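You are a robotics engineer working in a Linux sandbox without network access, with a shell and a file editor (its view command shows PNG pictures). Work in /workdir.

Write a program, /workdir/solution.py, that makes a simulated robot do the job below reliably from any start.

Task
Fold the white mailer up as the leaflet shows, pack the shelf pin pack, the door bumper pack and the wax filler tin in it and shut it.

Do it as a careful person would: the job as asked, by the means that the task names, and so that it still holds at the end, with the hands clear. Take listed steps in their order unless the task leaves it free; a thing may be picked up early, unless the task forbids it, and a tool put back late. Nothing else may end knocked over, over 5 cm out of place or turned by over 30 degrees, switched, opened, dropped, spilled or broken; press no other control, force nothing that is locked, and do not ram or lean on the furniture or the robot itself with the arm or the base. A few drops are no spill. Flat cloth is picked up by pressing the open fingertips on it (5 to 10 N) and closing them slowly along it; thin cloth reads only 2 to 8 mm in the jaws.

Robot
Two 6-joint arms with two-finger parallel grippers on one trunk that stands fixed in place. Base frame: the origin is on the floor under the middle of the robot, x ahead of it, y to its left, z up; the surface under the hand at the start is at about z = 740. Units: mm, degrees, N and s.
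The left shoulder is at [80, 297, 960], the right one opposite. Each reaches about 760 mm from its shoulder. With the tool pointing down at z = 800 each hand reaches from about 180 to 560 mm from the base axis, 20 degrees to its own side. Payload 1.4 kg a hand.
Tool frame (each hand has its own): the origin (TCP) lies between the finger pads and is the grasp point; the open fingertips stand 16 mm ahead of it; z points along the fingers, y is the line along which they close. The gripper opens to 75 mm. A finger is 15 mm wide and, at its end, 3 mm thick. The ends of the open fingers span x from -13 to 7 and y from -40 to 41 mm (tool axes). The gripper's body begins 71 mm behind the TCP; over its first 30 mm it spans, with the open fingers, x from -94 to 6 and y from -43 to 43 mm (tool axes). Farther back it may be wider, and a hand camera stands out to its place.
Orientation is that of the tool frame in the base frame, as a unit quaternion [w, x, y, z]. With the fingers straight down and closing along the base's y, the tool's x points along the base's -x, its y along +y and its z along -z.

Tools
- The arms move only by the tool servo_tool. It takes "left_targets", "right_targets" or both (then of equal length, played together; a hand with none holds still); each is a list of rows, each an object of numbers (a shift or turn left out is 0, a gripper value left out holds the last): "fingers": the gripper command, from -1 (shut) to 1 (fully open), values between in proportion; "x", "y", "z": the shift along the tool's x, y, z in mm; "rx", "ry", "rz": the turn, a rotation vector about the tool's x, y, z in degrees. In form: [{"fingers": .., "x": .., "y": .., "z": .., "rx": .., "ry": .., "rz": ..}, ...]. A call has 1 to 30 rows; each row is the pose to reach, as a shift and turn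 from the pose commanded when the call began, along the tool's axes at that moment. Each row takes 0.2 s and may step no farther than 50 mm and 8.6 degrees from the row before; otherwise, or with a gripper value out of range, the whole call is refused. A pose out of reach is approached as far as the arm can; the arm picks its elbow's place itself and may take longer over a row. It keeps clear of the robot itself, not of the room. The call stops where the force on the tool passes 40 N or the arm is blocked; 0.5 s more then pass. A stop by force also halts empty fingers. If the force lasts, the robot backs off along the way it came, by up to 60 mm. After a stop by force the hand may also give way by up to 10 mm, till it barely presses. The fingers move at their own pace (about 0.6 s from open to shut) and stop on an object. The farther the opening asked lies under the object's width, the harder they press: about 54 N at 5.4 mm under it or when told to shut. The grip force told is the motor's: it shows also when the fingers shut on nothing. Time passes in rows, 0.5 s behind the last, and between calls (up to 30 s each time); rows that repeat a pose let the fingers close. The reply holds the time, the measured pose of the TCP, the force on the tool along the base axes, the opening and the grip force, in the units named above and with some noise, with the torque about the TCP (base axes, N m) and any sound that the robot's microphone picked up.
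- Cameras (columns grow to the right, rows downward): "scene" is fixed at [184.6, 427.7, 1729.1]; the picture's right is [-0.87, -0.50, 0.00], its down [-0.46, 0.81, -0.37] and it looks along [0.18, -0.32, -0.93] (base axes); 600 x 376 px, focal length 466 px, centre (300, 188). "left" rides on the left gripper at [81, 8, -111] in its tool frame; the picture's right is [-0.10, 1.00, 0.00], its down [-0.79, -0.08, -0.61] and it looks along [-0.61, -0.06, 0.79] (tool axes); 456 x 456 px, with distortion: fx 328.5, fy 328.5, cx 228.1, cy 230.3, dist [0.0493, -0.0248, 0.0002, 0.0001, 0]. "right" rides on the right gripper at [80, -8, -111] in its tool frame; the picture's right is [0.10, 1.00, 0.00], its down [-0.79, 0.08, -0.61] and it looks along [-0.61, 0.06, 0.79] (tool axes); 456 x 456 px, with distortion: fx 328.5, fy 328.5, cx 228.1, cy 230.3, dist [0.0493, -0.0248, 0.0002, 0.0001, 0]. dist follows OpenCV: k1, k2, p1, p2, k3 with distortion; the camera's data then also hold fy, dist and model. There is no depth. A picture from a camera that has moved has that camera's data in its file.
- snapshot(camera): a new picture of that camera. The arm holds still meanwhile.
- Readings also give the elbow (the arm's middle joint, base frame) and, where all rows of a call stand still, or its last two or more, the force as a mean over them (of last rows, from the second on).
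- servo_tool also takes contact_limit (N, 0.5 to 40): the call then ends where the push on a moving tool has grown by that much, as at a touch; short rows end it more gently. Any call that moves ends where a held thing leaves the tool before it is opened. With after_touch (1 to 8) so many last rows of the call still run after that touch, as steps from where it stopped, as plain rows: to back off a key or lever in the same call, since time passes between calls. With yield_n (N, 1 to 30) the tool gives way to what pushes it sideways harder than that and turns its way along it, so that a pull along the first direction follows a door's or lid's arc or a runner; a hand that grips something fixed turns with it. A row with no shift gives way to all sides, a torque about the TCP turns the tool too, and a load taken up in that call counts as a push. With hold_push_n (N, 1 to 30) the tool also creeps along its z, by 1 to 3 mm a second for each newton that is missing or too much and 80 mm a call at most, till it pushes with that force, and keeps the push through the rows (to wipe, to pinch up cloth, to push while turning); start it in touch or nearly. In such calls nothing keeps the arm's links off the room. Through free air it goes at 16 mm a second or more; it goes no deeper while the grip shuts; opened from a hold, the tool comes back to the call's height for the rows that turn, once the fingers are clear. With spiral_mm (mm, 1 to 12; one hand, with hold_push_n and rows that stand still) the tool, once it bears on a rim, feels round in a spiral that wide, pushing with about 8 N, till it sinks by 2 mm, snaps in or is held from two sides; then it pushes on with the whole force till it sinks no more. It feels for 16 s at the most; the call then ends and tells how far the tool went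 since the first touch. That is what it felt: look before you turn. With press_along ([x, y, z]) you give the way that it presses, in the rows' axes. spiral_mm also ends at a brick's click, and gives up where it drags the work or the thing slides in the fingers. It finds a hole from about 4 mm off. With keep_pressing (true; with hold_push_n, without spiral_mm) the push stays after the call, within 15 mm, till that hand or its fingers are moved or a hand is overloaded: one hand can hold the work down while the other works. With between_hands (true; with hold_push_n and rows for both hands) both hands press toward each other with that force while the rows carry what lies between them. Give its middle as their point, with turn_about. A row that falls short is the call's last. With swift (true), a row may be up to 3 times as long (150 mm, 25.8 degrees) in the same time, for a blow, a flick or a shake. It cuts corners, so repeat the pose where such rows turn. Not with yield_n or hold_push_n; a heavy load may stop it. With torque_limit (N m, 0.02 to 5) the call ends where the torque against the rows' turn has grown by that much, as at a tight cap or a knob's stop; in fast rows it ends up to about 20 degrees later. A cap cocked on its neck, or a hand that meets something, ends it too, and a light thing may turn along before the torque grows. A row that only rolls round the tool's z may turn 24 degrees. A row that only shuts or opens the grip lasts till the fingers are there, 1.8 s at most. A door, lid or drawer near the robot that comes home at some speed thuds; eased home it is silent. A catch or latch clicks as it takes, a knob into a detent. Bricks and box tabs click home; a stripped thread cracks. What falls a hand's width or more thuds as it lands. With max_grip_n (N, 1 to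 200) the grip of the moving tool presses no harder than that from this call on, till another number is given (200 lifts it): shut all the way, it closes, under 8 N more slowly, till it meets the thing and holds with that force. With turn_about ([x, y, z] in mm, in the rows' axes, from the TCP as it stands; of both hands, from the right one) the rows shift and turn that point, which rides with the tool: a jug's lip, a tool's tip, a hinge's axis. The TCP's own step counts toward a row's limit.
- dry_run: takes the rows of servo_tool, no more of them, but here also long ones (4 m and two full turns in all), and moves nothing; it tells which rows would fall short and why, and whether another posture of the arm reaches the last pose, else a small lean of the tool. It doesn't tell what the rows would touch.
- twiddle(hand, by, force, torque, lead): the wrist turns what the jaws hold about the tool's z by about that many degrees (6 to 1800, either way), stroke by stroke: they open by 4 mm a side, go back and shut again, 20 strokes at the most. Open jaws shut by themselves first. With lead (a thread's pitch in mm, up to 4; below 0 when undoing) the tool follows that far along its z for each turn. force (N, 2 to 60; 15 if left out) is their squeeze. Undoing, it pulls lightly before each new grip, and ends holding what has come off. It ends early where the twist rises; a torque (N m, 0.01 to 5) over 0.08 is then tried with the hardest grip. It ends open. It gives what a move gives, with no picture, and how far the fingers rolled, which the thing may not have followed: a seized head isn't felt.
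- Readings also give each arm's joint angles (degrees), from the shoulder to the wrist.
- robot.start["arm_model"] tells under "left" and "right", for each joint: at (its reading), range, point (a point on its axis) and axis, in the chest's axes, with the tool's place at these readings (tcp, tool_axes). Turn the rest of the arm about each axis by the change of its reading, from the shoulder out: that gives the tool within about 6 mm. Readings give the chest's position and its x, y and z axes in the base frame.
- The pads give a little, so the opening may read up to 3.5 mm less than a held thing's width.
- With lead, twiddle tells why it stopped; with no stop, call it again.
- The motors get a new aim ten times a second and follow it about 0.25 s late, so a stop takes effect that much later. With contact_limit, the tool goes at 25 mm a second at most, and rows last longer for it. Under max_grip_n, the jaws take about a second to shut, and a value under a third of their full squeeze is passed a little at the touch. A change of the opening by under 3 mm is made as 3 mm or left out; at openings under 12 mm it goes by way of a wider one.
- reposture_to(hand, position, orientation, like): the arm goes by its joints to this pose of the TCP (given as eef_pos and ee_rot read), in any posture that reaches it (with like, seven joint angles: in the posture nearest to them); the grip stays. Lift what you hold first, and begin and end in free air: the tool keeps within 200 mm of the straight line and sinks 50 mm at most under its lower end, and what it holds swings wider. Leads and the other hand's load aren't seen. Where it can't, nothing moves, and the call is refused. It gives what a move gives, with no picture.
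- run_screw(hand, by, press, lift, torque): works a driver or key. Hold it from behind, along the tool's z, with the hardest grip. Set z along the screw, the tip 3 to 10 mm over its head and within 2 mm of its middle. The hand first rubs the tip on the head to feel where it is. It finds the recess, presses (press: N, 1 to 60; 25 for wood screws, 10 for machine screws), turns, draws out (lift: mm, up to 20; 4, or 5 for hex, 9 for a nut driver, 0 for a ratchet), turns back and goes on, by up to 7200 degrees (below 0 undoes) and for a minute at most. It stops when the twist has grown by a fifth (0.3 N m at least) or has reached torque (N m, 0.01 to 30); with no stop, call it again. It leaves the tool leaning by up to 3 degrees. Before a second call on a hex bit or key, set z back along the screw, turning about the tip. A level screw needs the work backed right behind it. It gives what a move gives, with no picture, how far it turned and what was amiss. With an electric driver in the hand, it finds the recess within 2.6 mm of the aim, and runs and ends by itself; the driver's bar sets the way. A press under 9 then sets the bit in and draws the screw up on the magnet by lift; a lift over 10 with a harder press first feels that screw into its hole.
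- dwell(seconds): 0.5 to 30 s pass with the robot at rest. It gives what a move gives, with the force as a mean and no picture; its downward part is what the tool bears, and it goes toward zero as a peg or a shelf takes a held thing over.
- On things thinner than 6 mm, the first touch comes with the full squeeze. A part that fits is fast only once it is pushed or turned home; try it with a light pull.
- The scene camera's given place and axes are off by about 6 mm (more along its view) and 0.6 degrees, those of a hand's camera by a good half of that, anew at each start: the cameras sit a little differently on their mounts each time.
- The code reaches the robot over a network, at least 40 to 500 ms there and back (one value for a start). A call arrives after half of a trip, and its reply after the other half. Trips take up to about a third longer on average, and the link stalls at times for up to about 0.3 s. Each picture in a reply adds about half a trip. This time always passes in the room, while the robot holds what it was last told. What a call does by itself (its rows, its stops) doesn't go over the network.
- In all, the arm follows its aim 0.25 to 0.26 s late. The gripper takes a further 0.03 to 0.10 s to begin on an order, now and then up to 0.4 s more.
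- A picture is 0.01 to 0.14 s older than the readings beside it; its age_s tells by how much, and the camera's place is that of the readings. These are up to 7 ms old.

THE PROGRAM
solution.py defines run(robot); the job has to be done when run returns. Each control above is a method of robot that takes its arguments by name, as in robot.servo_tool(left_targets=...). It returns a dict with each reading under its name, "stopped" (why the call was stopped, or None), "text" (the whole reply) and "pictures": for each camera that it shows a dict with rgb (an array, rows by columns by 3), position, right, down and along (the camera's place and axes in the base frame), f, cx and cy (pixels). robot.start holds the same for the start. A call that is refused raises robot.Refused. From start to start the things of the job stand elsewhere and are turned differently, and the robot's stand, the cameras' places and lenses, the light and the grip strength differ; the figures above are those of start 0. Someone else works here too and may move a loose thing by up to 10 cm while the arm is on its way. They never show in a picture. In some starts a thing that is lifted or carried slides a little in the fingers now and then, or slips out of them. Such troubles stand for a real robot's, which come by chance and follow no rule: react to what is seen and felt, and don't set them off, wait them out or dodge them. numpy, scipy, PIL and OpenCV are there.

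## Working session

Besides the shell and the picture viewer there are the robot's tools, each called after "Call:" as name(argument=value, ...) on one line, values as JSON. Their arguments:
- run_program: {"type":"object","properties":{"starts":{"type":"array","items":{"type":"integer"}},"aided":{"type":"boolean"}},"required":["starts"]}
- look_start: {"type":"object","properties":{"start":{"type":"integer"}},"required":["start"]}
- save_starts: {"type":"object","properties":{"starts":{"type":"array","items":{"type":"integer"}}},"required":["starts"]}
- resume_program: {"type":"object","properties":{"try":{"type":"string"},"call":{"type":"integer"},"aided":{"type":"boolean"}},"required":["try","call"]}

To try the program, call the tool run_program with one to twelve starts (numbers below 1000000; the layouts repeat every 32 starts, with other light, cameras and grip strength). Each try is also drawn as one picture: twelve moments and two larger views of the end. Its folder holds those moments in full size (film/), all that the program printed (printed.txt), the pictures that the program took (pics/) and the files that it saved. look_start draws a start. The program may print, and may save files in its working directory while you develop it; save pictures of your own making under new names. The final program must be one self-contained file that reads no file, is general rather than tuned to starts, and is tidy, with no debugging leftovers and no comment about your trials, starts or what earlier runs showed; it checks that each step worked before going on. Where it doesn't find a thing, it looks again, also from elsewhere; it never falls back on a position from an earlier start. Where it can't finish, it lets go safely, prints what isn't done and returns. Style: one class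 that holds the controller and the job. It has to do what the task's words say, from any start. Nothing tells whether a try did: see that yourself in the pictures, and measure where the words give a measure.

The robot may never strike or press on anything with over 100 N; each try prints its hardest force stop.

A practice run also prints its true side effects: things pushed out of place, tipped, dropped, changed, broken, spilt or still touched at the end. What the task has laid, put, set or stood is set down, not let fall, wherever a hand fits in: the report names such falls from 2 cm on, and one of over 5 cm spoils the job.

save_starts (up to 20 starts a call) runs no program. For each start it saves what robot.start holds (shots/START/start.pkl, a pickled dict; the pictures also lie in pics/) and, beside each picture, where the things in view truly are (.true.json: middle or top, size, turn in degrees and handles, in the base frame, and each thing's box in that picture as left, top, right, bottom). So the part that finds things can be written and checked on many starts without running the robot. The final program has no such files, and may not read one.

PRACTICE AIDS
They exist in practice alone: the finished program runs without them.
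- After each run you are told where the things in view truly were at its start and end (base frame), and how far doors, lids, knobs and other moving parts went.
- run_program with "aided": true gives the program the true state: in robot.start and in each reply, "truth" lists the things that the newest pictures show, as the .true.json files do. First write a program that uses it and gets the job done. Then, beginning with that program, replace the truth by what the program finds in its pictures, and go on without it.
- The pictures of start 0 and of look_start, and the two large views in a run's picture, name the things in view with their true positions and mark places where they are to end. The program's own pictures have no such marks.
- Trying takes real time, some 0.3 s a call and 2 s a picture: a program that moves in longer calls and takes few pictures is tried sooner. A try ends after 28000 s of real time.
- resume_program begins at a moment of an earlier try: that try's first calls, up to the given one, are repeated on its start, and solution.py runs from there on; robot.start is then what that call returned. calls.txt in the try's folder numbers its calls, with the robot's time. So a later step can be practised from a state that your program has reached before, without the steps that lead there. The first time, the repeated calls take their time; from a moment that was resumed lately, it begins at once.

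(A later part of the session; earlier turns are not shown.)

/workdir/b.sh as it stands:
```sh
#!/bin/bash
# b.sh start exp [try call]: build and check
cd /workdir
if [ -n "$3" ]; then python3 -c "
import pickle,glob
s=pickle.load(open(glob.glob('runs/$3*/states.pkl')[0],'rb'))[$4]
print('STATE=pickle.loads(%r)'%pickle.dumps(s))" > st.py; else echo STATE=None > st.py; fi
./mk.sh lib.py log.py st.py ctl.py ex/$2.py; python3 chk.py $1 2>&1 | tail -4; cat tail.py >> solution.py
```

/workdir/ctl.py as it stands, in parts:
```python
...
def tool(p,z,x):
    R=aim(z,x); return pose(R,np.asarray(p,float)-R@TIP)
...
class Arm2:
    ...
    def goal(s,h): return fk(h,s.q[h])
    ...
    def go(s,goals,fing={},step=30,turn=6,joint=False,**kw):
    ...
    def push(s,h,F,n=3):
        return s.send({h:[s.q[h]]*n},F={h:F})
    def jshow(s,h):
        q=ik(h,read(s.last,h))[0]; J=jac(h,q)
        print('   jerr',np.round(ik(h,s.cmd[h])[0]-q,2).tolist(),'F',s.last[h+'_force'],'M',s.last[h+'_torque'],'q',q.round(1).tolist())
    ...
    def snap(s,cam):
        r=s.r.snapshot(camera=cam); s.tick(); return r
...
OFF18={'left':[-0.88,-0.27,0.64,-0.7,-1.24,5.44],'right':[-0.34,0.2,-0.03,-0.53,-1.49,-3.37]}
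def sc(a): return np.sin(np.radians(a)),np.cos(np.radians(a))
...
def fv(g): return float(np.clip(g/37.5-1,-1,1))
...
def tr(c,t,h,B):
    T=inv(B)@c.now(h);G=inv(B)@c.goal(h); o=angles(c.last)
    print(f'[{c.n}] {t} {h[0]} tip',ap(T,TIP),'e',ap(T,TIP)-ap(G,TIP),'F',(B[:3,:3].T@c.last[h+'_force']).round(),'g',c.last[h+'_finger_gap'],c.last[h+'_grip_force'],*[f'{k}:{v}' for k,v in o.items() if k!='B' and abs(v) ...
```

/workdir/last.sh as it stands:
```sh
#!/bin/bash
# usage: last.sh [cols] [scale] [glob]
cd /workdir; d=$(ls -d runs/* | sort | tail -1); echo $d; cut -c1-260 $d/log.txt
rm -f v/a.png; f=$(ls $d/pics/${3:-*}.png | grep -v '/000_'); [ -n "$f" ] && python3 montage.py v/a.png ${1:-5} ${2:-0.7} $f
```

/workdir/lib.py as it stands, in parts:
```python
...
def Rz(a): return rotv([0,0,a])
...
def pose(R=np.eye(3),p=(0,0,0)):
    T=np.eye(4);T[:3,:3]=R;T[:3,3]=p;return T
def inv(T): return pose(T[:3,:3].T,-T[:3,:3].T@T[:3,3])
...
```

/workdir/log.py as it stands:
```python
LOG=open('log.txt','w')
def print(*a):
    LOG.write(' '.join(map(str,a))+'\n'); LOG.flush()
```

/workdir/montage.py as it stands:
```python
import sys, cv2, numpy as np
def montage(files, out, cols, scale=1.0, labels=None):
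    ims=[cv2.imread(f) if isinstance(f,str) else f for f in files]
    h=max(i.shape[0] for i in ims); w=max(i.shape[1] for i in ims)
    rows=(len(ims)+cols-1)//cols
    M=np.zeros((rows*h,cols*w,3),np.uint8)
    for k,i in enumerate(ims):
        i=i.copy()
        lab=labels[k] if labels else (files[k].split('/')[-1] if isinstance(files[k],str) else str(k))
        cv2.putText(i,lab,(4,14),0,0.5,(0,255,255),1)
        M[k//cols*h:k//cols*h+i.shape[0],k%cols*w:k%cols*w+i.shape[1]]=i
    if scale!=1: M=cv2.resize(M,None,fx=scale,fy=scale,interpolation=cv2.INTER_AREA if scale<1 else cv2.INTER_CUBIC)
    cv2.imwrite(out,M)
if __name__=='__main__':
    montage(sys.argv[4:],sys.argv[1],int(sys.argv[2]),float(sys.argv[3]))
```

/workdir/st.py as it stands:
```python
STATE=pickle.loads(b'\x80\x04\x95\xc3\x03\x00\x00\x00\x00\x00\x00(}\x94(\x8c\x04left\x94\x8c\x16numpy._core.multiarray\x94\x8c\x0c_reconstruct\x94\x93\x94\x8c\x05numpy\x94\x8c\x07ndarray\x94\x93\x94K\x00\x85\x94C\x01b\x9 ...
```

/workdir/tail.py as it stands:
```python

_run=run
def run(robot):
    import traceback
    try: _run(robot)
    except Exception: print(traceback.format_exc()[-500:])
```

View /workdir/runs/020_start18/film.png

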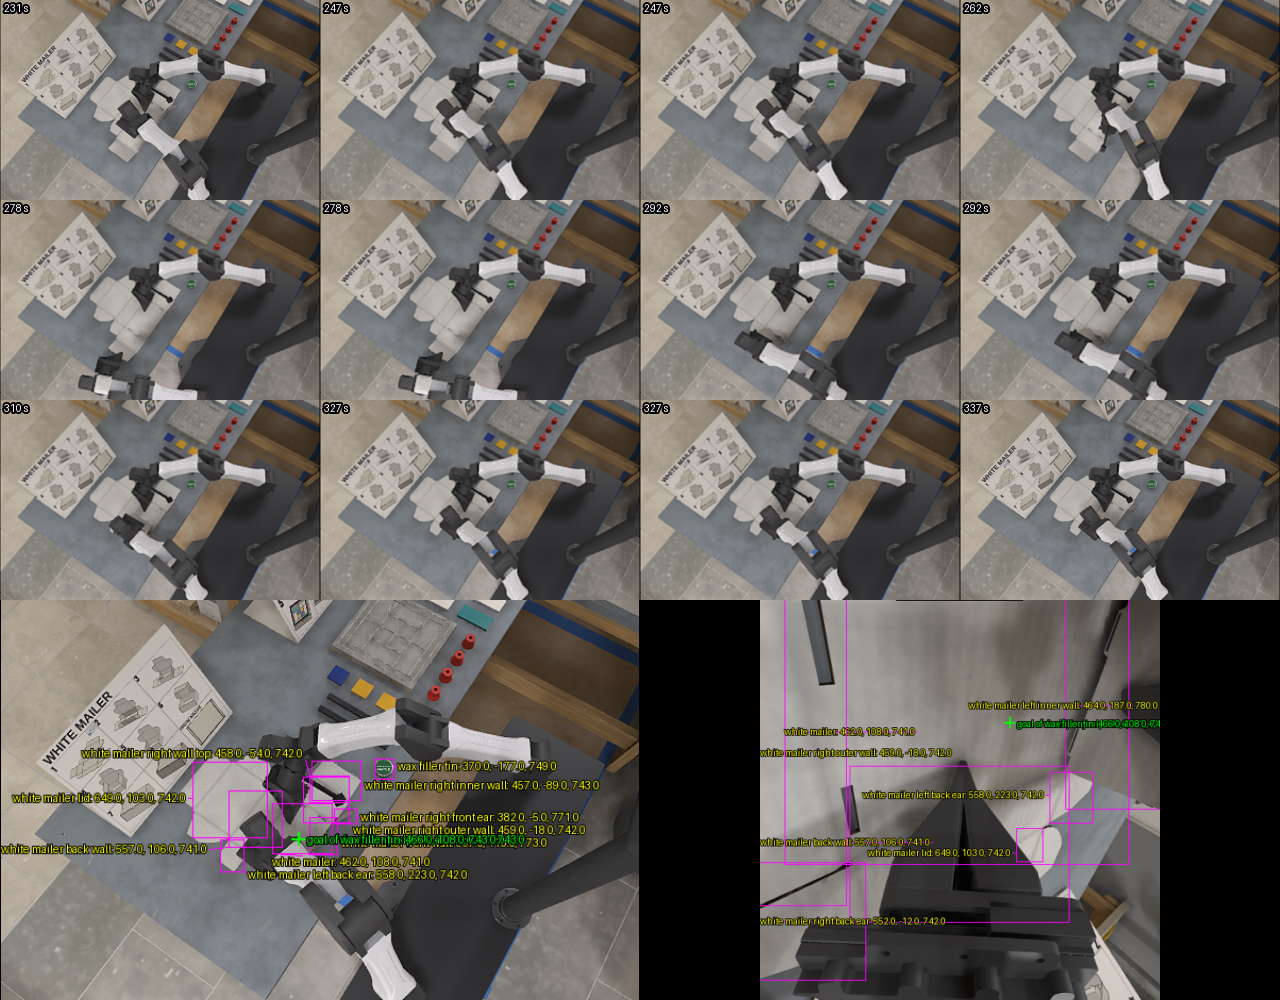

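View /workdir/v/a.png

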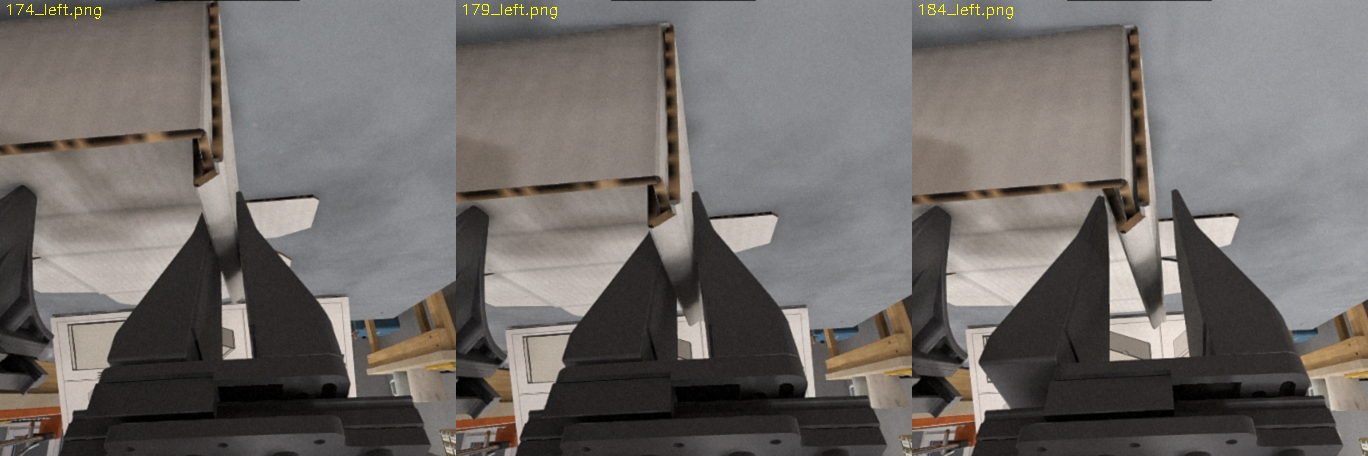

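```bash
cd /workdir && cut -c1-220 runs/019_start18/log.txt; echo; cut -c1-220 runs/018_start18/log.txt
```

```text
[100] grip l tip [-118.1  -64.3   35.7] e [-2.1  0.5 -3.7] F [ 1. -0.  1.] g 2.2 32.7 lwt:2.8 fw:83.8 liw:23.7 rfe:-25.2 [462.0, 107.0, 741.0] -91.0 0
[102] 100 l tip [-83.4 -35.7  39.7] e [ 2.1  3.6 -1.9] F [-1. -1.  0.] g 2.2 32.6 lfe:99.8
[103] rest l tip [-102.4  -42.1   40.2] e [-1.4 -0.8 -1.2] F [ 1.  2. -0.] g 28.1 0.1 lfe:50.8 fw:82.4
[104] 130 l tip [-72.5 -44.5  41.5] e [0.8 0.5 0.4] F [ 2.  1. -1.] g 2.2 33.0 lfe:129.3 [462.0, 108.0, 741.0] -91.0 0
[105] rest l tip [-94.6 -38.8  40.1] e [-2.4  0.2 -1.6] F [ 0.  2. -1.] g 28.1 0.1 lfe:67.4 fw:83.7
[106] 155 l tip [-67.7 -54.   38.9] e [-1.3 -0.2 -1.4] F [1. 3. 0.] g 2.2 33.5 lfe:153.6 fw:82.3
[107] rest l tip [-90.5 -43.8  37.1] e [-2.7 -4.8 -4.5] F [ 0.  1. -1.] g 28.5 0.1 lfe:81.2 fw:78.9
[109] rest l tip [-87.2 -41.4  94.4] e [0.5 2.1 1. ] F [ 0. -1. -2.] g 28.5 0.0
[113] grip l tip [-195.7   -6.2   20. ] e [ 3.3 -2.2  0.4] F [-0.  1. -2.] g 2.2 32.5 liw:25.2 lwt:4.3
[114] 45 l tip [-157.2   -6.    83.5] e [-1.4 -2.  -5.4] F [-1.  4. -3.] g 2.2 32.1 liw:23.6 lwt:6.6 low:40.8
[116] 95 l tip [-76.6  -5.6 106.1] e [-6.9 -1.6 -1.2] F [-5. -4. -0.] g 2.2 33.0 liw:21.9 lwt:5.7 lfe:89.3 low:88.9
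[120] rest l tip [-167.7   -1.   140.6] e [-0.3  3.   3.6] F [ 0.  0. -1.] g 50.0 0.1 liw:18.4 lwt:3.4 low:43.9 lfe:81.2
[123] (62, 88, 52, 58) l tip [-172.3   -6.3   66. ] e [ 0.7 -2.3 -0.6] F [-1.  3. -1.] g 57.7 0.1 liw:21.2 lwt:4.0 low:47.9
[124] (25, 104, 50, 58) l tip [-136.2   -5.5   82.5] e [ 0.6 -1.5 -0.8] F [-2.  1. -2.] g 57.7 0.2 liw:25.9 lwt:6.0 low:66.8 lfe:83.4
[125] (-5, 104, 48, 58) l tip [-108.7   -4.9   83.2] e [-1.1 -0.9 -0.8] F [-1.  3. -1.] g 57.7 0.1 lwt:7.1 liw:28.4 low:81.2 lfe:87.3
[126] (-30, 93, 45, 58) l tip [-85.1  -5.1  75.9] e [-1.4 -1.1  1.9] F [-2.  3. -0.] g 57.7 0.0 lwt:11.4 liw:38.2 low:90.6 lfe:91.2
[128] (-45, 70, 22, 52) l tip [-72.9  -2.1  66.9] e [-0.6  1.9  5.1] F [-2. -1. -0.] g 51.8 0.1 lwt:21.1 liw:61.5 low:93.5 lfe:108.7
[129] (-42, 50, 8, 44) l tip [-70.1   0.9  52.7] e [2.8 4.9 4.3] F [-1. -4.  2.] g 45.9 0.0 liw:90.3 low:92.5 lfe:102.6
[131] (-32, 36, 2, 34) l tip [-77.1   0.8  42.4] e [1.1 4.8 5.5] F [-2. -2.  2.] g 33.3 0.7 liw:117.8 lwt:18.9 low:90.1 lfe:90.1
[132] (-20, 27, 0, 22) l tip [-82.1   0.9  40. ] e [ 2.1  4.9 11.5] F [-0.  0.  6.] g 22.6 16.5 lwt:25.7 liw:125.7 fw:79.3
[133] (-9, 24, 0, 8) l tip [-87.9   1.6  39.3] e [ 0.3  5.6 13.8] F [-0. -3.  9.] g 15.2 24.8 lwt:39.3 liw:124.8 fw:80.2
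[135] shut l tip [-90.5   1.2  36.6] e [-2.3  5.2 11.1] F [-0. -2.  8.] g 8.5 30.4 lwt:54.9 liw:123.6 fw:81.3
[137] rest l tip [-89.4  -1.  114.1] e [0.3 3.  2.6] F [ 1.  3. -1.] g 33.3 0.0 liw:73.1 lwt:26.4 lfe:81.3 low:52.3
[138] end {'B': ([462.0, 108.0, 741.0], -91.0, 0), 'liw': 73.1, 'lwt': 26.4, 'row': 0.6, 'lfe': 81.2, 'rbe': 1.3, 'fw': 81.5, 'low': 52.3, 'rfe': -25.1}

[63] 115 l tip [-76.  -40.6  37.6] e [ -3.8 -15.6  -2.4] F [1. 1. 1.] g 0.0 37.4 fw:129.1 rbe:1.3 rfe:-25.2 [462.0, 107.0, 741.0] -91.0 0
[64] rest l tip [-114.5  -38.    40.1] e [-0.4 -9.4  0.1] F [0. 2. 0.] g 0.0 36.7 fw:129.1 rbe:1.3 rfe:-25.2 [462.0, 107.0, 741.0] -91.0 0
[65] 135 l tip [-63.4 -42.2  39.1] e [-3.1 -8.9 -0.9] F [0. 1. 1.] g 0.0 36.8 lfe:-1.9 fw:126.4 rbe:1.3 rfe:-25.2 [462.0, 107.0, 741.0] -91.0 0
[66] rest l tip [-112.1  -38.2   40.2] e [ 2.  -9.6  0.2] F [1. 1. 0.] g 0.0 37.0 fw:129.0 rbe:1.3 rfe:-25.2 [462.0, 107.0, 741.0] -91.0 0
[72] press l tip [-198.8   -3.8   -1. ] e [-3.9 -3.8 -0.9] F [ 2. -1. 16.] g 74.7 0.1 lfe:1.7 fw:85.8 rbe:1.3 rfe:-25.2 [462.0, 107.0, 741.0] -91.0 0
[73] pinch l tip [-192.4   -3.6   -0.5] e [-0.9 -3.6 -1.1] F [-1.  0. 14.] g 65.1 4.8 lfe:1.7 fw:85.8 rbe:1.3 rfe:-25.2 [462.0, 107.0, 741.0] -91.0 0
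[74] 45 l tip [-183.2   -2.4   24.2] e [-1.5 -2.4 -1.5] F [-2. -3. 12.] g 58.5 5.1 liw:42.9 lwt:4.7 lfe:1.7 fw:85.8 rbe:1.3 rfe:-25.2 [462.0, 107.0, 741.0] -91.0 0
[78] rest l tip [-194.9    0.6   64.6] e [-2.1  0.6 -1.1] F [ 1.  1. -0.] g 74.7 0.2 liw:17.7 lwt:-1.4 fw:85.8 rbe:1.3 lfe:1.7 rfe:-25.2 [462.0, 107.0, 741.0] -91.0 0
[80] under l tip [-210.8  -11.1    3.6] e [ 0.4 -3.1 -2.9] F [-2.  3. -3.] g 0.0 40.8 liw:17.7 lwt:-1.4 fw:85.8 rbe:1.3 lfe:1.7 rfe:-25.2 [462.0, 107.0, 741.0] -91.0 0
[82] 45 l tip [-170.    -7.6   72.8] e [-1.8  0.4 -3.6] F [-3.  1. -2.] g 0.0 40.5 liw:23.8 lwt:2.8 lfe:1.7 fw:85.8 rbe:1.3 rfe:-25.2 [462.0, 107.0, 741.0] -91.0 0
[84] 90 l tip [-91.4 -10.5 106.5] e [ 1.8 -2.5 -1. ] F [-1. -0. -1.] g 0.0 40.8 lfe:1.7 fw:85.8 rbe:1.3 lwt:2.8 rfe:-25.2 liw:23.8 [462.0, 107.0, 741.0] -91.0 0
[86] psi45 l tip [-83.8 -11.   74.3] e [-0.1 -3.  -1.7] F [-1. -1.  1.] g 58.5 0.0 lfe:1.7 fw:85.8 rbe:1.3 lwt:2.8 liw:23.8 rfe:-25.2 [462.0, 107.0, 741.0] -91.0 0
[88] (-45, 70, 22, 52) l tip [-70.6  -8.4  62.2] e [ 1.7 -0.4  0.4] F [ 0. -2. -1.] g 52.2 0.0 lfe:1.7 fw:85.8 rbe:1.3 lwt:2.8 liw:23.8 rfe:-25.2 [462.0, 107.0, 741.0] -91.0 0
[89] (-42, 50, 8, 44) l tip [-72.2  -9.9  47.3] e [ 0.8 -1.9 -1.1] F [-1. -2.  1.] g 43.3 0.1 lfe:1.7 fw:85.8 rbe:1.3 lwt:2.8 liw:23.8 rfe:-25.2 [462.0, 107.0, 741.0] -91.0 0
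[90] (-32, 36, 2, 34) l tip [-77.5 -10.1  36. ] e [ 0.7 -2.1 -0.9] F [-1. -1.  0.] g 34.4 0.1 lfe:1.7 fw:85.8 lwt:2.8 rbe:1.3 liw:23.8 rfe:-25.2 [462.0, 107.0, 741.0] -91.0 0
[91] (-20, 27, 0, 22) l tip [-82.9  -9.2  26.8] e [ 1.3 -1.2 -1.7] F [-1. -0.  0.] g 21.5 0.2 lfe:1.7 lwt:2.8 fw:85.8 rbe:1.3 liw:23.8 rfe:-25.2 [462.0, 107.0, 741.0] -91.0 0
[92] (-9, 24, 0, 8) l tip [-91.1 -10.4  22.4] e [-2.9 -2.4 -3.1] F [ 0. -0.  0.] g 8.9 0.0 lfe:1.7 lwt:2.8 fw:85.8 rbe:1.3 liw:23.8 rfe:-25.2 [462.0, 107.0, 741.0] -91.0 0
[94] shut l tip [-91.3 -10.5  22.3] e [-3.1 -2.5 -3.2] F [1. 0. 1.] g 0.0 41.0 lfe:1.7 lwt:2.8 fw:85.8 rbe:1.3 liw:23.8 rfe:-25.2 [462.0, 107.0, 741.0] -91.0 0

right_grip_force: 40.4
right_joint angles: [29.7, 75.4, 0.0, 45.3, 38.7, 59.5, 40.1]
right_elbow: [299.0, -163.0, 1027.0]
left joints allow a turn about the tool's z of: [130.0, -110.0]
chest position: [-0.2, -0.2, 960.1]
chest axes: [[1.0, 0.0, 0.0003], [0.0, 1.0, 0.0001], [-0.0003, -0.0001, 1.0]]
[96] rest l tip [-92.4  -7.4 111.7] e [-2.7  0.6  0.2] F [ 0. -0. -0.] g 32.9 0.0 fw:85.8 rbe:1.3 lfe:1.7 rfe:-25.2 lwt:2.8 liw:23.7 [462.0, 107.0, 741.0] -91.0 0
[97] end {'B': ([462.0, 107.0, 741.0], -91.0, 0), 'row': 0.7, 'fw': 85.8, 'rbe': 1.3, 'lfe': 1.7, 'rfe': -25.2, 'lwt': 2.8, 'liw': 23.7}
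```

```bash
cd /workdir && cat > ex/e15.py <<'E'
def run(robot):
    c=Arm2(robot,OFF18,STATE); B=pose(Rz(-91),[462,108,740]); h='left'
    def t(x): tr(c,x,h,B)
    def roll(t,s,y=-4):
        sn,k=sc(t); zt=np.array([-sn,-k]); n=np.array([-k,sn]); g=(9-sn*s)/k
        u,z=np.array([1.5,65])+s*zt+g/2*n
        return B@tool([-93.2-u,y,1.5+z],[sn,0,-k],[0,-1,0])
    c.snap(h); G=c.goal(h)
    c.go({h:[G]*2},{h:fv(15)}); c.go({h:roll(0,9)},step=8); t('up')
    c.go({h:[roll(0,9)]*5},{h:-1},max_grip_n=200); t('grip'); c.snap(h)
    c.push(h,[0,0,-10]); t('p10')
    for a in (-10,-20,-30,-40):
        c.go({h:[roll(a,9)]*2},{h:-1},turn=3); t(a)
        if a in(-20,-40): c.snap(h)
    c.push(h,[0,0,-22]); t('p22')
    c.push(h,[0,0,0]); c.go({h:[roll(-40,9)]*2},{h:fv(26)}); c.go({h:[roll(0,15)]*2},{h:fv(30)}); t('o30'); c.snap(h)
E
./b.sh 18 e15 019 135; python3 -c "import mujoco" 2>&1 | tail -1; nproc; free -g | head -2
```

```text
ok calls 17 time 20 margin 0.5
2
               total        used        free      shared  buff/cache   available
Mem:               3           0           3           0           0           3
```

Call:
resume_program(try="019_start18", call=135, aided=true)

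```text
start 18: the program ran to its end; ended at 342 s after 13 calls; force stops 0; side effects: wj mailer is still touched; wj mailer left side is still touched; wj mailer left roll is still touched; wj mailer left inner is still touched; picture: runs/021_start18/film.png
truly, at the start (base frame, mm): white mailer middle [444.0, 116.0, 741.0], turned -90.0 degrees; shelf pin pack middle [561.0, -162.0, 749.0], turned 156.0 degrees; white mailer inside top [448.0, 116.0, 743.0], turned -90.0 degrees; door bumper pack middle [611.0, -77.0, 748.0], turned -87.0 degrees; wax filler tin middle [370.0, -177.0, 749.0], turned -148.0 degrees; white mailer front wall middle [351.0, 116.0, 741.0], turned to 0.0 degrees (shut 90.0, open 0.0); white mailer left front ear middle [352.0, 234.0, 741.0], turned to -0.0 degrees (shut 90.0, open 0.0); white mailer right front ear middle [351.0, -1.0, 741.0], turned to -0.0 degrees (shut 90.0, open 0.0); white mailer right inner wall middle [443.0, -81.0, 741.0], turned to 0.0 degrees (shut 90.0, open 0.0); white mailer right wall top middle [443.0, -46.0, 741.0], turned to 0.0 degrees (shut 90.0, open 0.0); white mailer right outer wall middle [444.0, -10.0, 741.0], turned to 0.0 degrees (shut 90.0, open 0.0); white mailer left outer wall middle [445.0, 242.0, 741.0], turned to 0.0 degrees (shut 90.0, open 0.0); white mailer left wall top middle [445.0, 278.0, 741.0], turned to 0.0 degrees (shut 90.0, open 0.0); black liner middle [500.0, -235.0, 747.0], turned 0.0 degrees; white mailer left inner wall middle [446.0, 313.0, 741.0], turned to 0.0 degrees (shut 90.0, open 0.0); white mailer back wall middle [539.0, 115.0, 741.0], turned to -0.0 degrees (shut 90.0, open 0.0)
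truly, at the end (base frame, mm): white mailer middle [463.0, 108.0, 741.0], turned -92.0 degrees; white mailer inside top [467.0, 108.0, 743.0], turned -92.0 degrees; wax filler tin middle [370.0, -177.0, 749.0], turned -148.0 degrees; white mailer left wall top middle [465.0, 198.0, 808.0], turned to 58.6 degrees (shut 90.0, open 0.0); white mailer left inner wall middle [465.0, 195.0, 778.0], turned to 120.9 degrees (shut 90.0, open 0.0); white mailer left outer wall middle [465.0, 201.0, 774.0], turned to 90.4 degrees (shut 90.0, open 0.0); white mailer left front ear middle [427.0, 199.0, 776.0], turned to 90.0 degrees (shut 90.0, open 0.0); white mailer back wall middle [557.0, 106.0, 742.0], turned to 0.0 degrees (shut 90.0, open 0.0); white mailer right outer wall middle [459.0, -18.0, 742.0], turned to 0.5 degrees (shut 90.0, open 0.0); white mailer right back ear middle [552.0, -12.0, 742.0], turned to 1.2 degrees (shut 90.0, open 0.0); white mailer front wall middle [397.0, 110.0, 773.0], turned to 82.5 degrees (shut 90.0, open 0.0); white mailer left back ear middle [558.0, 223.0, 742.0], turned to 0.2 degrees (shut 90.0, open 0.0); white mailer right wall top middle [458.0, -54.0, 742.0], turned to -0.0 degrees (shut 90.0, open 0.0); white mailer right front ear middle [382.0, -5.0, 771.0], turned to -25.1 degrees (shut 90.0, open 0.0); white mailer lid middle [649.0, 103.0, 742.0], turned to -0.0 degrees (shut 90.0, open 0.0); white mailer right inner wall middle [457.0, -89.0, 742.0], turned to -0.0 degrees (shut 90.0, open 0.0)
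truly, parts that move: white mailer front wall turns from 90 (shut) to 0 (open) degrees: 0 at the start, 0 to 82.5 on the way, 82.5 at the end; white mailer left front ear turns from 90 (shut) to 0 (open) degrees: -0 at the start, -0 to 90 on the way, 90 at the end; white mailer right front ear turns from 90 (shut) to 0 (open) degrees: -0 at the start, -25.1 to -0 on the way, -25.1 at the end; white mailer right inner wall turns from 90 (shut) to 0 (open) degrees: 0 at the start, 0 to 0 on the way, -0 at the end; white mailer right wall top turns from 90 (shut) to 0 (open) degrees: 0 at the start, 0 to 0 on the way, -0 at the end; white mailer right outer wall turns from 90 (shut) to 0 (open) degrees: 0 at the start, 0 to 0.6 on the way, 0.5 at the end; white mailer left outer wall turns from 90 (shut) to 0 (open) degrees: 0 at the start, 0 to 90.5 on the way, 90.4 at the end; white mailer left wall top turns from 90 (shut) to 0 (open) degrees: 0 at the start, 0 to 63.4 on the way, 58.6 at the end
```

```bash
cd /workdir && python3 -c "import mujoco; print(mujoco.__version__)"; python3 -c "import numba; print(numba.__version__)" 2>&1 | tail -1; which gcc g++ cc
```

```text
3.10.0
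ModuleNotFoundError: No module named 'numba'which: no gcc in (/usr/local/sbin:/usr/local/bin:/usr/sbin:/usr/bin:/sbin:/bin)
which: no g++ in (/usr/local/sbin:/usr/local/bin:/usr/sbin:/usr/bin:/sbin:/bin)
which: no cc in (/usr/local/sbin:/usr/local/bin:/usr/sbin:/usr/bin:/sbin:/bin)
```

```bash
cd /workdir && ./last.sh 3 0.8
```

```text
runs/021_start18
[138] up l tip [-88.1  -4.4  52.1] e [ 2.1 -0.4 -5.4] F [ 1.  1. -1.] g 15.5 2.7 lwt:39.5 liw:117.7 low:89.6 lfe:89.5 fw:81.9 rfe:-25.1 [463.0, 108.0, 741.0] -92.0 0
[139] grip l tip [-90.3  -4.3  51.8] e [-0.1 -0.3 -5.7] F [ 0. -2. -1.] g 8.1 47.7 lwt:52.3 liw:125.2 low:90.5 lfe:90.0
[141] p10 l tip [-90.3  -3.6  50.5] e [-0.1  0.4 -7. ] F [ 0. -1.  7.] g 8.1 47.3 lwt:53.9 liw:124.4
[142] -10 l tip [-88.6  -4.   50.5] e [ 2.4 -0.  -6.2] F [-5. -1.  8.] g 9.2 53.2 lwt:59.2 liw:120.4
[143] -20 l tip [-89.8  -3.8  50. ] e [ 1.9  0.2 -5.8] F [-4. -2.  8.] g 11.8 53.2 lwt:63.4 liw:116.4
[145] -30 l tip [-90.4  -3.8  49.6] e [ 2.1  0.2 -5.2] F [-6. -3. 10.] g 15.2 53.3 lwt:62.8 liw:116.9
[146] -40 l tip [-90.5  -3.2  51.2] e [ 2.6  0.8 -2.2] F [-6. -1. 13.] g 17.0 53.2 lwt:59.8 liw:119.8
!! 148 {'left hand out of reach, approached as far as the arm can': 'row 1 (row 1: the arm would meet the other arm; short by 9.0 mm and 1.0 degrees)'}
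STOP 148 None
Traceback (most recent call last):
  File "solution.py", line 233, in run
    try: _run(robot)
         ~~~~^^^^^^^
  File "solution.py", line 227, in run
    c.push(h,[0,0,-22]); t('p22')
    ~~~~~~^^^^^^^^^^^^^
  File "solution.py", line 178, in push
    return s.send({h:[s.q[h]]*n},F={h:F})
           ~~~~~~^^^^^^^^^^^^^^^^^^^^^^^^
  File "solution.py", line 158, in send
    s.tick(); raise Exception('stopped')
              ^^^^^^^^^^^^^^^^^^^^^^^^^^
Exception: stopped
```

View /workdir/v/a.png

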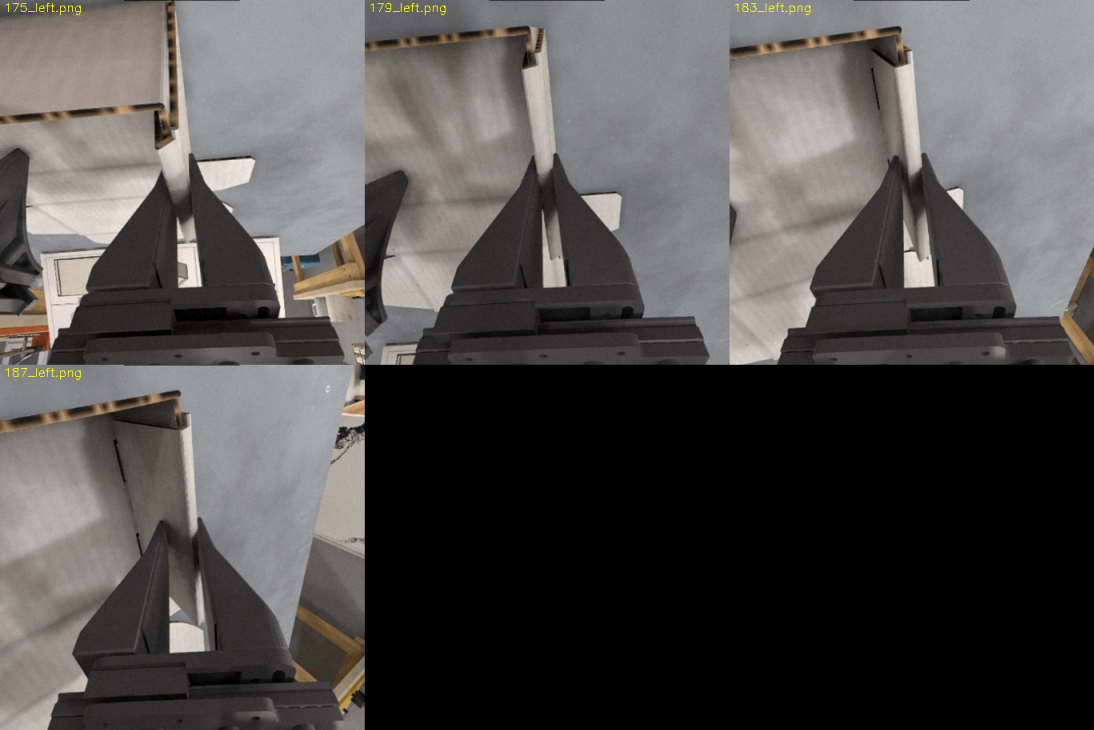

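```bash
cd /workdir && cat > ex/e16.py <<'E'
def run(robot):
    c=Arm2(robot,OFF18,STATE); B=pose(Rz(-91),[462,108,740]); h='left'
    def t(x):
        tr(c,x,h,B)
    def st(t,y,z):
        sn,k=sc(t); return B@tool([-89.5,y,z],[0,sn,-k],[0,-1,0])
    c.snap(h); G=c.goal(h)
    c.go({h:[G]*2},{h:fv(15)}); c.go({h:[st(20,20,35),st(45,45,24)]},step=8); t('lean'); c.snap(h)
    c.pt[h]=np.array([6,0,-71.])
    c.go({h:[st(45,45,24)]*4},{h:fv(10.5)}); t('gap')
    for z in (16,10,6):
        c.go({h:[st(45,45,z)]*2},step=3); t(z)
    c.go({h:st(45,45,10)})
    for F in (10,18,25,31):
        c.push(h,[0,0,-F],4); t(f'p{F}'); c.jshow(h)
    c.snap(h); c.snap('right')
    c.push(h,[0,0,0]); c.go({h:[st(45,45,20)]*3},{h:fv(30)}); t('o30'); c.snap(h)
E
./b.sh 18 e16 019 135
```

```text
AssertionError: (15, array([[  1. ,   0. ,  -0.2, -51.6],
       [ -0. ,   1. ,  -0. ,  -1.6],
       [  0.2,   0. ,   1. ,  -9.5],
       [  0. ,   0. ,   0. ,   1. ]]))
```

```bash
cd /workdir && sed -i 's/c.push(h,\[0,0,0\]); c.go({h:\[st(45,45,20)/c.push(h,[0,0,-15]); c.push(h,[0,0,0]); c.go({h:[st(45,45,20)/' ex/e16.py && ./b.sh 18 e16 019 135
```

```text
ok calls 19 time 21 margin 46.1
```

Call:
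resume_program(try="019_start18", call=135, aided=true)

```text
start 18: the program ran to its end; ended at 335 s after 7 calls; force stops 0; side effects: wj mailer is still touched; wj mailer left side is still touched; wj mailer left inner is still touched; wj mailer left roll is still touched; picture: runs/022_start18/film.png
truly, at the start (base frame, mm): white mailer middle [444.0, 116.0, 741.0], turned -90.0 degrees; shelf pin pack middle [561.0, -162.0, 749.0], turned 156.0 degrees; white mailer inside top [448.0, 116.0, 743.0], turned -90.0 degrees; door bumper pack middle [611.0, -77.0, 748.0], turned -87.0 degrees; wax filler tin middle [370.0, -177.0, 749.0], turned -148.0 degrees; white mailer front wall middle [351.0, 116.0, 741.0], turned to 0.0 degrees (shut 90.0, open 0.0); white mailer left front ear middle [352.0, 234.0, 741.0], turned to -0.0 degrees (shut 90.0, open 0.0); white mailer right front ear middle [351.0, -1.0, 741.0], turned to -0.0 degrees (shut 90.0, open 0.0); white mailer right inner wall middle [443.0, -81.0, 741.0], turned to 0.0 degrees (shut 90.0, open 0.0); white mailer right wall top middle [443.0, -46.0, 741.0], turned to 0.0 degrees (shut 90.0, open 0.0); white mailer right outer wall middle [444.0, -10.0, 741.0], turned to 0.0 degrees (shut 90.0, open 0.0); white mailer left outer wall middle [445.0, 242.0, 741.0], turned to 0.0 degrees (shut 90.0, open 0.0); white mailer left wall top middle [445.0, 278.0, 741.0], turned to 0.0 degrees (shut 90.0, open 0.0); black liner middle [500.0, -235.0, 747.0], turned 0.0 degrees; white mailer left inner wall middle [446.0, 313.0, 741.0], turned to 0.0 degrees (shut 90.0, open 0.0); white mailer back wall middle [539.0, 115.0, 741.0], turned to -0.0 degrees (shut 90.0, open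 0.0)
truly, at the end (base frame, mm): white mailer middle [463.0, 108.0, 742.0], turned -92.0 degrees; white mailer inside top [467.0, 108.0, 743.0], turned -92.0 degrees; wax filler tin middle [370.0, -177.0, 749.0], turned -148.0 degrees; white mailer left outer wall middle [465.0, 201.0, 774.0], turned to 90.4 degrees (shut 90.0, open 0.0); white mailer left inner wall middle [465.0, 195.0, 778.0], turned to 119.3 degrees (shut 90.0, open 0.0); white mailer left wall top middle [465.0, 198.0, 808.0], turned to 59.0 degrees (shut 90.0, open 0.0); white mailer left front ear middle [427.0, 199.0, 776.0], turned to 90.0 degrees (shut 90.0, open 0.0); white mailer back wall middle [557.0, 106.0, 742.0], turned to -0.0 degrees (shut 90.0, open 0.0); white mailer left back ear middle [559.0, 223.0, 742.0], turned to 0.2 degrees (shut 90.0, open 0.0); white mailer right outer wall middle [459.0, -18.0, 742.0], turned to 0.5 degrees (shut 90.0, open 0.0); white mailer right back ear middle [552.0, -12.0, 742.0], turned to 1.3 degrees (shut 90.0, open 0.0); white mailer front wall middle [397.0, 110.0, 773.0], turned to 82.4 degrees (shut 90.0, open 0.0); white mailer right wall top middle [458.0, -53.0, 742.0], turned to -0.0 degrees (shut 90.0, open 0.0); white mailer right front ear middle [382.0, -4.0, 771.0], turned to -25.1 degrees (shut 90.0, open 0.0); white mailer lid middle [649.0, 103.0, 742.0], turned to 0.0 degrees (shut 90.0, open 0.0); white mailer right inner wall middle [457.0, -89.0, 742.0], turned to 0.0 degrees (shut 90.0, open 0.0)
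truly, parts that move: white mailer front wall turns from 90 (shut) to 0 (open) degrees: 0 at the start, 0 to 82.4 on the way, 82.4 at the end; white mailer left front ear turns from 90 (shut) to 0 (open) degrees: -0 at the start, -0 to 90 on the way, 90 at the end; white mailer right front ear turns from 90 (shut) to 0 (open) degrees: -0 at the start, -25.1 to -0 on the way, -25.1 at the end; white mailer right inner wall turns from 90 (shut) to 0 (open) degrees: 0 at the start, 0 to 0 on the way, 0 at the end; white mailer right wall top turns from 90 (shut) to 0 (open) degrees: 0 at the start, 0 to 0 on the way, -0 at the end; white mailer right outer wall turns from 90 (shut) to 0 (open) degrees: 0 at the start, 0 to 0.6 on the way, 0.5 at the end; white mailer left outer wall turns from 90 (shut) to 0 (open) degrees: 0 at the start, 0 to 90.5 on the way, 90.4 at the end; white mailer left wall top turns from 90 (shut) to 0 (open) degrees: 0 at the start, 0 to 59 on the way, 59 at the end
```

```bash
cd /workdir && ./last.sh 3 0.8
```

```text
runs/022_start18
[138] lean l tip [-86.3  30.2  14.4] e [  3.2 -14.8  -9.6] F [-0. -2.  2.] g 15.2 2.3 low:90.4 liw:122.1 lwt:51.0 lfe:89.9 fw:81.9 rfe:-25.1 [463.0, 108.0, 741.0] -92.0 0
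[140] gap l tip [-88.7  30.4  14.4] e [  0.8 -14.6  -9.6] F [-0. -2.  1.] g 10.7 3.3 liw:121.3 lwt:56.1
[141] 16 l tip [-88.4  31.   13.5] e [  1.1 -14.   -2.5] F [-1. -5.  8.] g 10.7 2.5 liw:120.3 lwt:57.4
!! 142 {'stopped in row 3 (left hand)': 'the held thing left the tool; the commanded pose is now the measured one'}
STOP 142 stopped in row 3 (left hand): the held thing left the tool; the commanded pose is now the measured one
Traceback (most recent call last):
  File "solution.py", line 234, in run
    try: _run(robot)
         ~~~~^^^^^^^
  File "solution.py", line 224, in run
    c.go({h:[st(45,45,z)]*2},step=3); t(z)
    ~~~~^^^^^^^^^^^^^^^^^^^^^^^^^^^^
  File "solution.py", line 176, in go
    return s.send(Q,fing,**kw)
           ~~~~~~^^^^^^^^^^^^^
  File "solution.py", line 158, in send
    s.tick(); raise Exception('stopped')
              ^^^^^^^^^^^^^^^^^^^^^^^^^^
Exception: stopped
```

View /workdir/v/a.png

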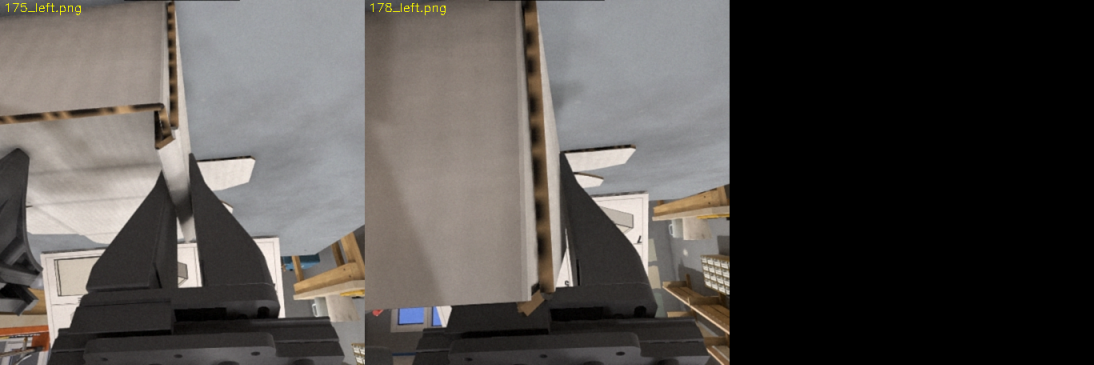

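```bash
cd /workdir && cat > ex/e17.py <<'E'
def run(robot):
    c=Arm2(robot,OFF18,STATE); B=pose(Rz(-91),[462,108,740]); h='left'
    def t(x):
        tr(c,x,h,B)
    c.snap(h); G=c.goal(h); print(inv(B)@G)
    c.pt[h]=np.array([6,0,-71.])
    for F in (8,16,22,28,33):
        try: c.push(h,[0,0,-F],4)
        except Exception as e: print(e); break
        t(f'p{F}'); c.jshow(h)
    c.snap(h); c.snap('right')
    c.push(h,[0,0,-15]); c.push(h,[0,0,0]); c.go({h:[pose(p=[0,0,8])@G]*3},{h:fv(30)}); t('o30'); c.snap(h)
E
./b.sh 18 e17 022 142
```

```text
ok calls 12 time 12 margin 45.5
```

Call:
resume_program(try="022_start18", call=142, aided=true)

```text
start 18: the program ran to its end; ended at 351 s after 12 calls; force stops 0; side effects: wj mailer is still touched; picture: runs/023_start18/film.png
truly, at the start (base frame, mm): white mailer middle [444.0, 116.0, 741.0], turned -90.0 degrees; shelf pin pack middle [561.0, -162.0, 749.0], turned 156.0 degrees; white mailer inside top [448.0, 116.0, 743.0], turned -90.0 degrees; door bumper pack middle [611.0, -77.0, 748.0], turned -87.0 degrees; wax filler tin middle [370.0, -177.0, 749.0], turned -148.0 degrees; white mailer front wall middle [351.0, 116.0, 741.0], turned to 0.0 degrees (shut 90.0, open 0.0); white mailer left front ear middle [352.0, 234.0, 741.0], turned to -0.0 degrees (shut 90.0, open 0.0); white mailer right front ear middle [351.0, -1.0, 741.0], turned to -0.0 degrees (shut 90.0, open 0.0); white mailer right inner wall middle [443.0, -81.0, 741.0], turned to 0.0 degrees (shut 90.0, open 0.0); white mailer right wall top middle [443.0, -46.0, 741.0], turned to 0.0 degrees (shut 90.0, open 0.0); white mailer right outer wall middle [444.0, -10.0, 741.0], turned to 0.0 degrees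 (shut 90.0, open 0.0); white mailer left outer wall middle [445.0, 242.0, 741.0], turned to 0.0 degrees (shut 90.0, open 0.0); white mailer left wall top middle [445.0, 278.0, 741.0], turned to 0.0 degrees (shut 90.0, open 0.0); black liner middle [500.0, -235.0, 747.0], turned 0.0 degrees; white mailer left inner wall middle [446.0, 313.0, 741.0], turned to 0.0 degrees (shut 90.0, open 0.0); white mailer back wall middle [539.0, 115.0, 741.0], turned to -0.0 degrees (shut 90.0, open 0.0)
truly, at the end (base frame, mm): white mailer middle [462.0, 109.0, 741.0], turned -92.0 degrees; white mailer inside top [466.0, 108.0, 743.0], turned -92.0 degrees; wax filler tin middle [370.0, -177.0, 749.0], turned -148.0 degrees; white mailer left inner wall middle [465.0, 195.0, 775.0], turned to 89.8 degrees (shut 90.0, open 0.0); white mailer left outer wall middle [465.0, 202.0, 774.0], turned to 89.5 degrees (shut 90.0, open 0.0); white mailer left wall top middle [465.0, 199.0, 807.0], turned to 89.5 degrees (shut 90.0, open 0.0); white mailer left front ear middle [430.0, 200.0, 774.0], turned to 89.5 degrees (shut 90.0, open 0.0); white mailer back wall middle [556.0, 105.0, 742.0], turned to 0.0 degrees (shut 90.0, open 0.0); white mailer left back ear middle [559.0, 223.0, 742.0], turned to 0.2 degrees (shut 90.0, open 0.0); white mailer right outer wall middle [458.0, -17.0, 742.0], turned to 0.5 degrees (shut 90.0, open 0.0); white mailer right back ear middle [551.0, -12.0, 742.0], turned to 1.3 degrees (shut 90.0, open 0.0); white mailer front wall middle [399.0, 111.0, 774.0], turned to 87.0 degrees (shut 90.0, open 0.0); white mailer right wall top middle [457.0, -53.0, 742.0], turned to -0.0 degrees (shut 90.0, open 0.0); white mailer right front ear middle [384.0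, -4.0, 772.0], turned to -25.1 degrees (shut 90.0, open 0.0); white mailer lid middle [649.0, 102.0, 742.0], turned to -0.0 degrees (shut 90.0, open 0.0); white mailer right inner wall middle [456.0, -88.0, 742.0], turned to -0.0 degrees (shut 90.0, open 0.0)
truly, parts that move: white mailer front wall turns from 90 (shut) to 0 (open) degrees: 0 at the start, 0 to 87 on the way, 87 at the end; white mailer left front ear turns from 90 (shut) to 0 (open) degrees: -0 at the start, -0 to 90 on the way, 89.5 at the end; white mailer right front ear turns from 90 (shut) to 0 (open) degrees: -0 at the start, -25.1 to -0 on the way, -25.1 at the end; white mailer right inner wall turns from 90 (shut) to 0 (open) degrees: 0 at the start, 0 to 0 on the way, -0 at the end; white mailer right wall top turns from 90 (shut) to 0 (open) degrees: 0 at the start, 0 to 0 on the way, -0 at the end; white mailer right outer wall turns from 90 (shut) to 0 (open) degrees: 0 at the start, 0 to 0.6 on the way, 0.5 at the end; white mailer left outer wall turns from 90 (shut) to 0 (open) degrees: 0 at the start, 0 to 90.5 on the way, 89.5 at the end; white mailer left wall top turns from 90 (shut) to 0 (open) degrees: 0 at the start, 0 to 90.7 on the way, 89.5 at the end
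```

```bash
cd /workdir && ./last.sh 4 0.8
```

```text
runs/023_start18
[[ -0.   -1.   -0.  -88.8]
 [ -0.7   0.    0.7  21.9]
 [ -0.7   0.   -0.7  27.7]
 [  0.    0.    0.    1. ]]
[144] p8 l tip [-88.1  29.4  12.9] e [ 0.7 -1.4 -1.3] F [-0. -0.  7.] g 10.7 1.5 low:90.4 liw:119.3 lwt:58.9 lfe:90.0 fw:82.4 rfe:-25.1 [463.0, 108.0, 741.0] -92.0 0
   jerr [-0.15, 1.99, 1.21, 3.33, -0.34, -0.15] F [-0.4, 0.1, 7.4] M [-0.05, 0.42, -0.01] q [17.6, 33.7, 124.3, -18.7, 101.9, 5.7]
[145] p16 l tip [-88.6  28.1  11.6] e [ 0.3 -2.7 -2.6] F [ 1. -1. 13.] g 10.4 0.4 liw:117.6 lwt:61.0
   jerr [-0.1, 4.02, 2.48, 6.5, -0.57, -0.27] F [-0.6, -0.5, 13.3] M [0.02, 0.57, 0.04] q [17.6, 33.7, 124.3, -18.5, 101.8, 5.9]
[146] p22 l tip [-89.3  26.7   9.7] e [-0.5 -4.1 -4.5] F [ 0.  0. 19.] g 10.4 0.5 liw:113.9 lwt:64.9 [463.0, 108.0, 742.0] -92.0 0
   jerr [0.04, 5.43, 3.23, 9.23, -0.54, -0.24] F [0.1, -0.1, 19.2] M [0.09, 0.83, 0.16] q [17.5, 33.9, 124.5, -18.6, 101.6, 5.8]
[147] p28 l tip [-90.4  21.9   4.1] e [ -1.6  -8.9 -10.1] F [ 2. -1. 25.] g 10.4 0.0 liw:109.6 lwt:69.6
   jerr [0.01, 6.5, 3.9, 11.6, -0.74, -0.15] F [-1.5, -1.6, 25.0] M [0.17, 0.92, 0.26] q [17.5, 34.4, 124.8, -18.4, 101.6, 5.8]
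!! 148 {'heard': 'click, click'}
[148] p33 l tip [-89.9  20.5   1.3] e [ -1.  -10.4 -12.9] F [ 1.  2. 27.] g 10.4 0.0 liw:99.5 lwt:80.2 fw:83.5 [462.0, 108.0, 742.0] -92.0 0
   jerr [-0.27, 7.4, 4.53, 14.12, -1.4, -0.63] F [1.9, -0.9, 26.8] M [0.03, 1.23, 0.13] q [17.8, 34.8, 125.0, -18.8, 102.1, 6.3]
[153] o30 l tip [-88.9  29.3  19.4] e [-0.  -1.6 -2.8] F [-0.  1. -2.] g 30.3 0.0 liw:89.8 lwt:89.5 fw:86.9 [462.0, 109.0, 741.0] -92.0 0
```

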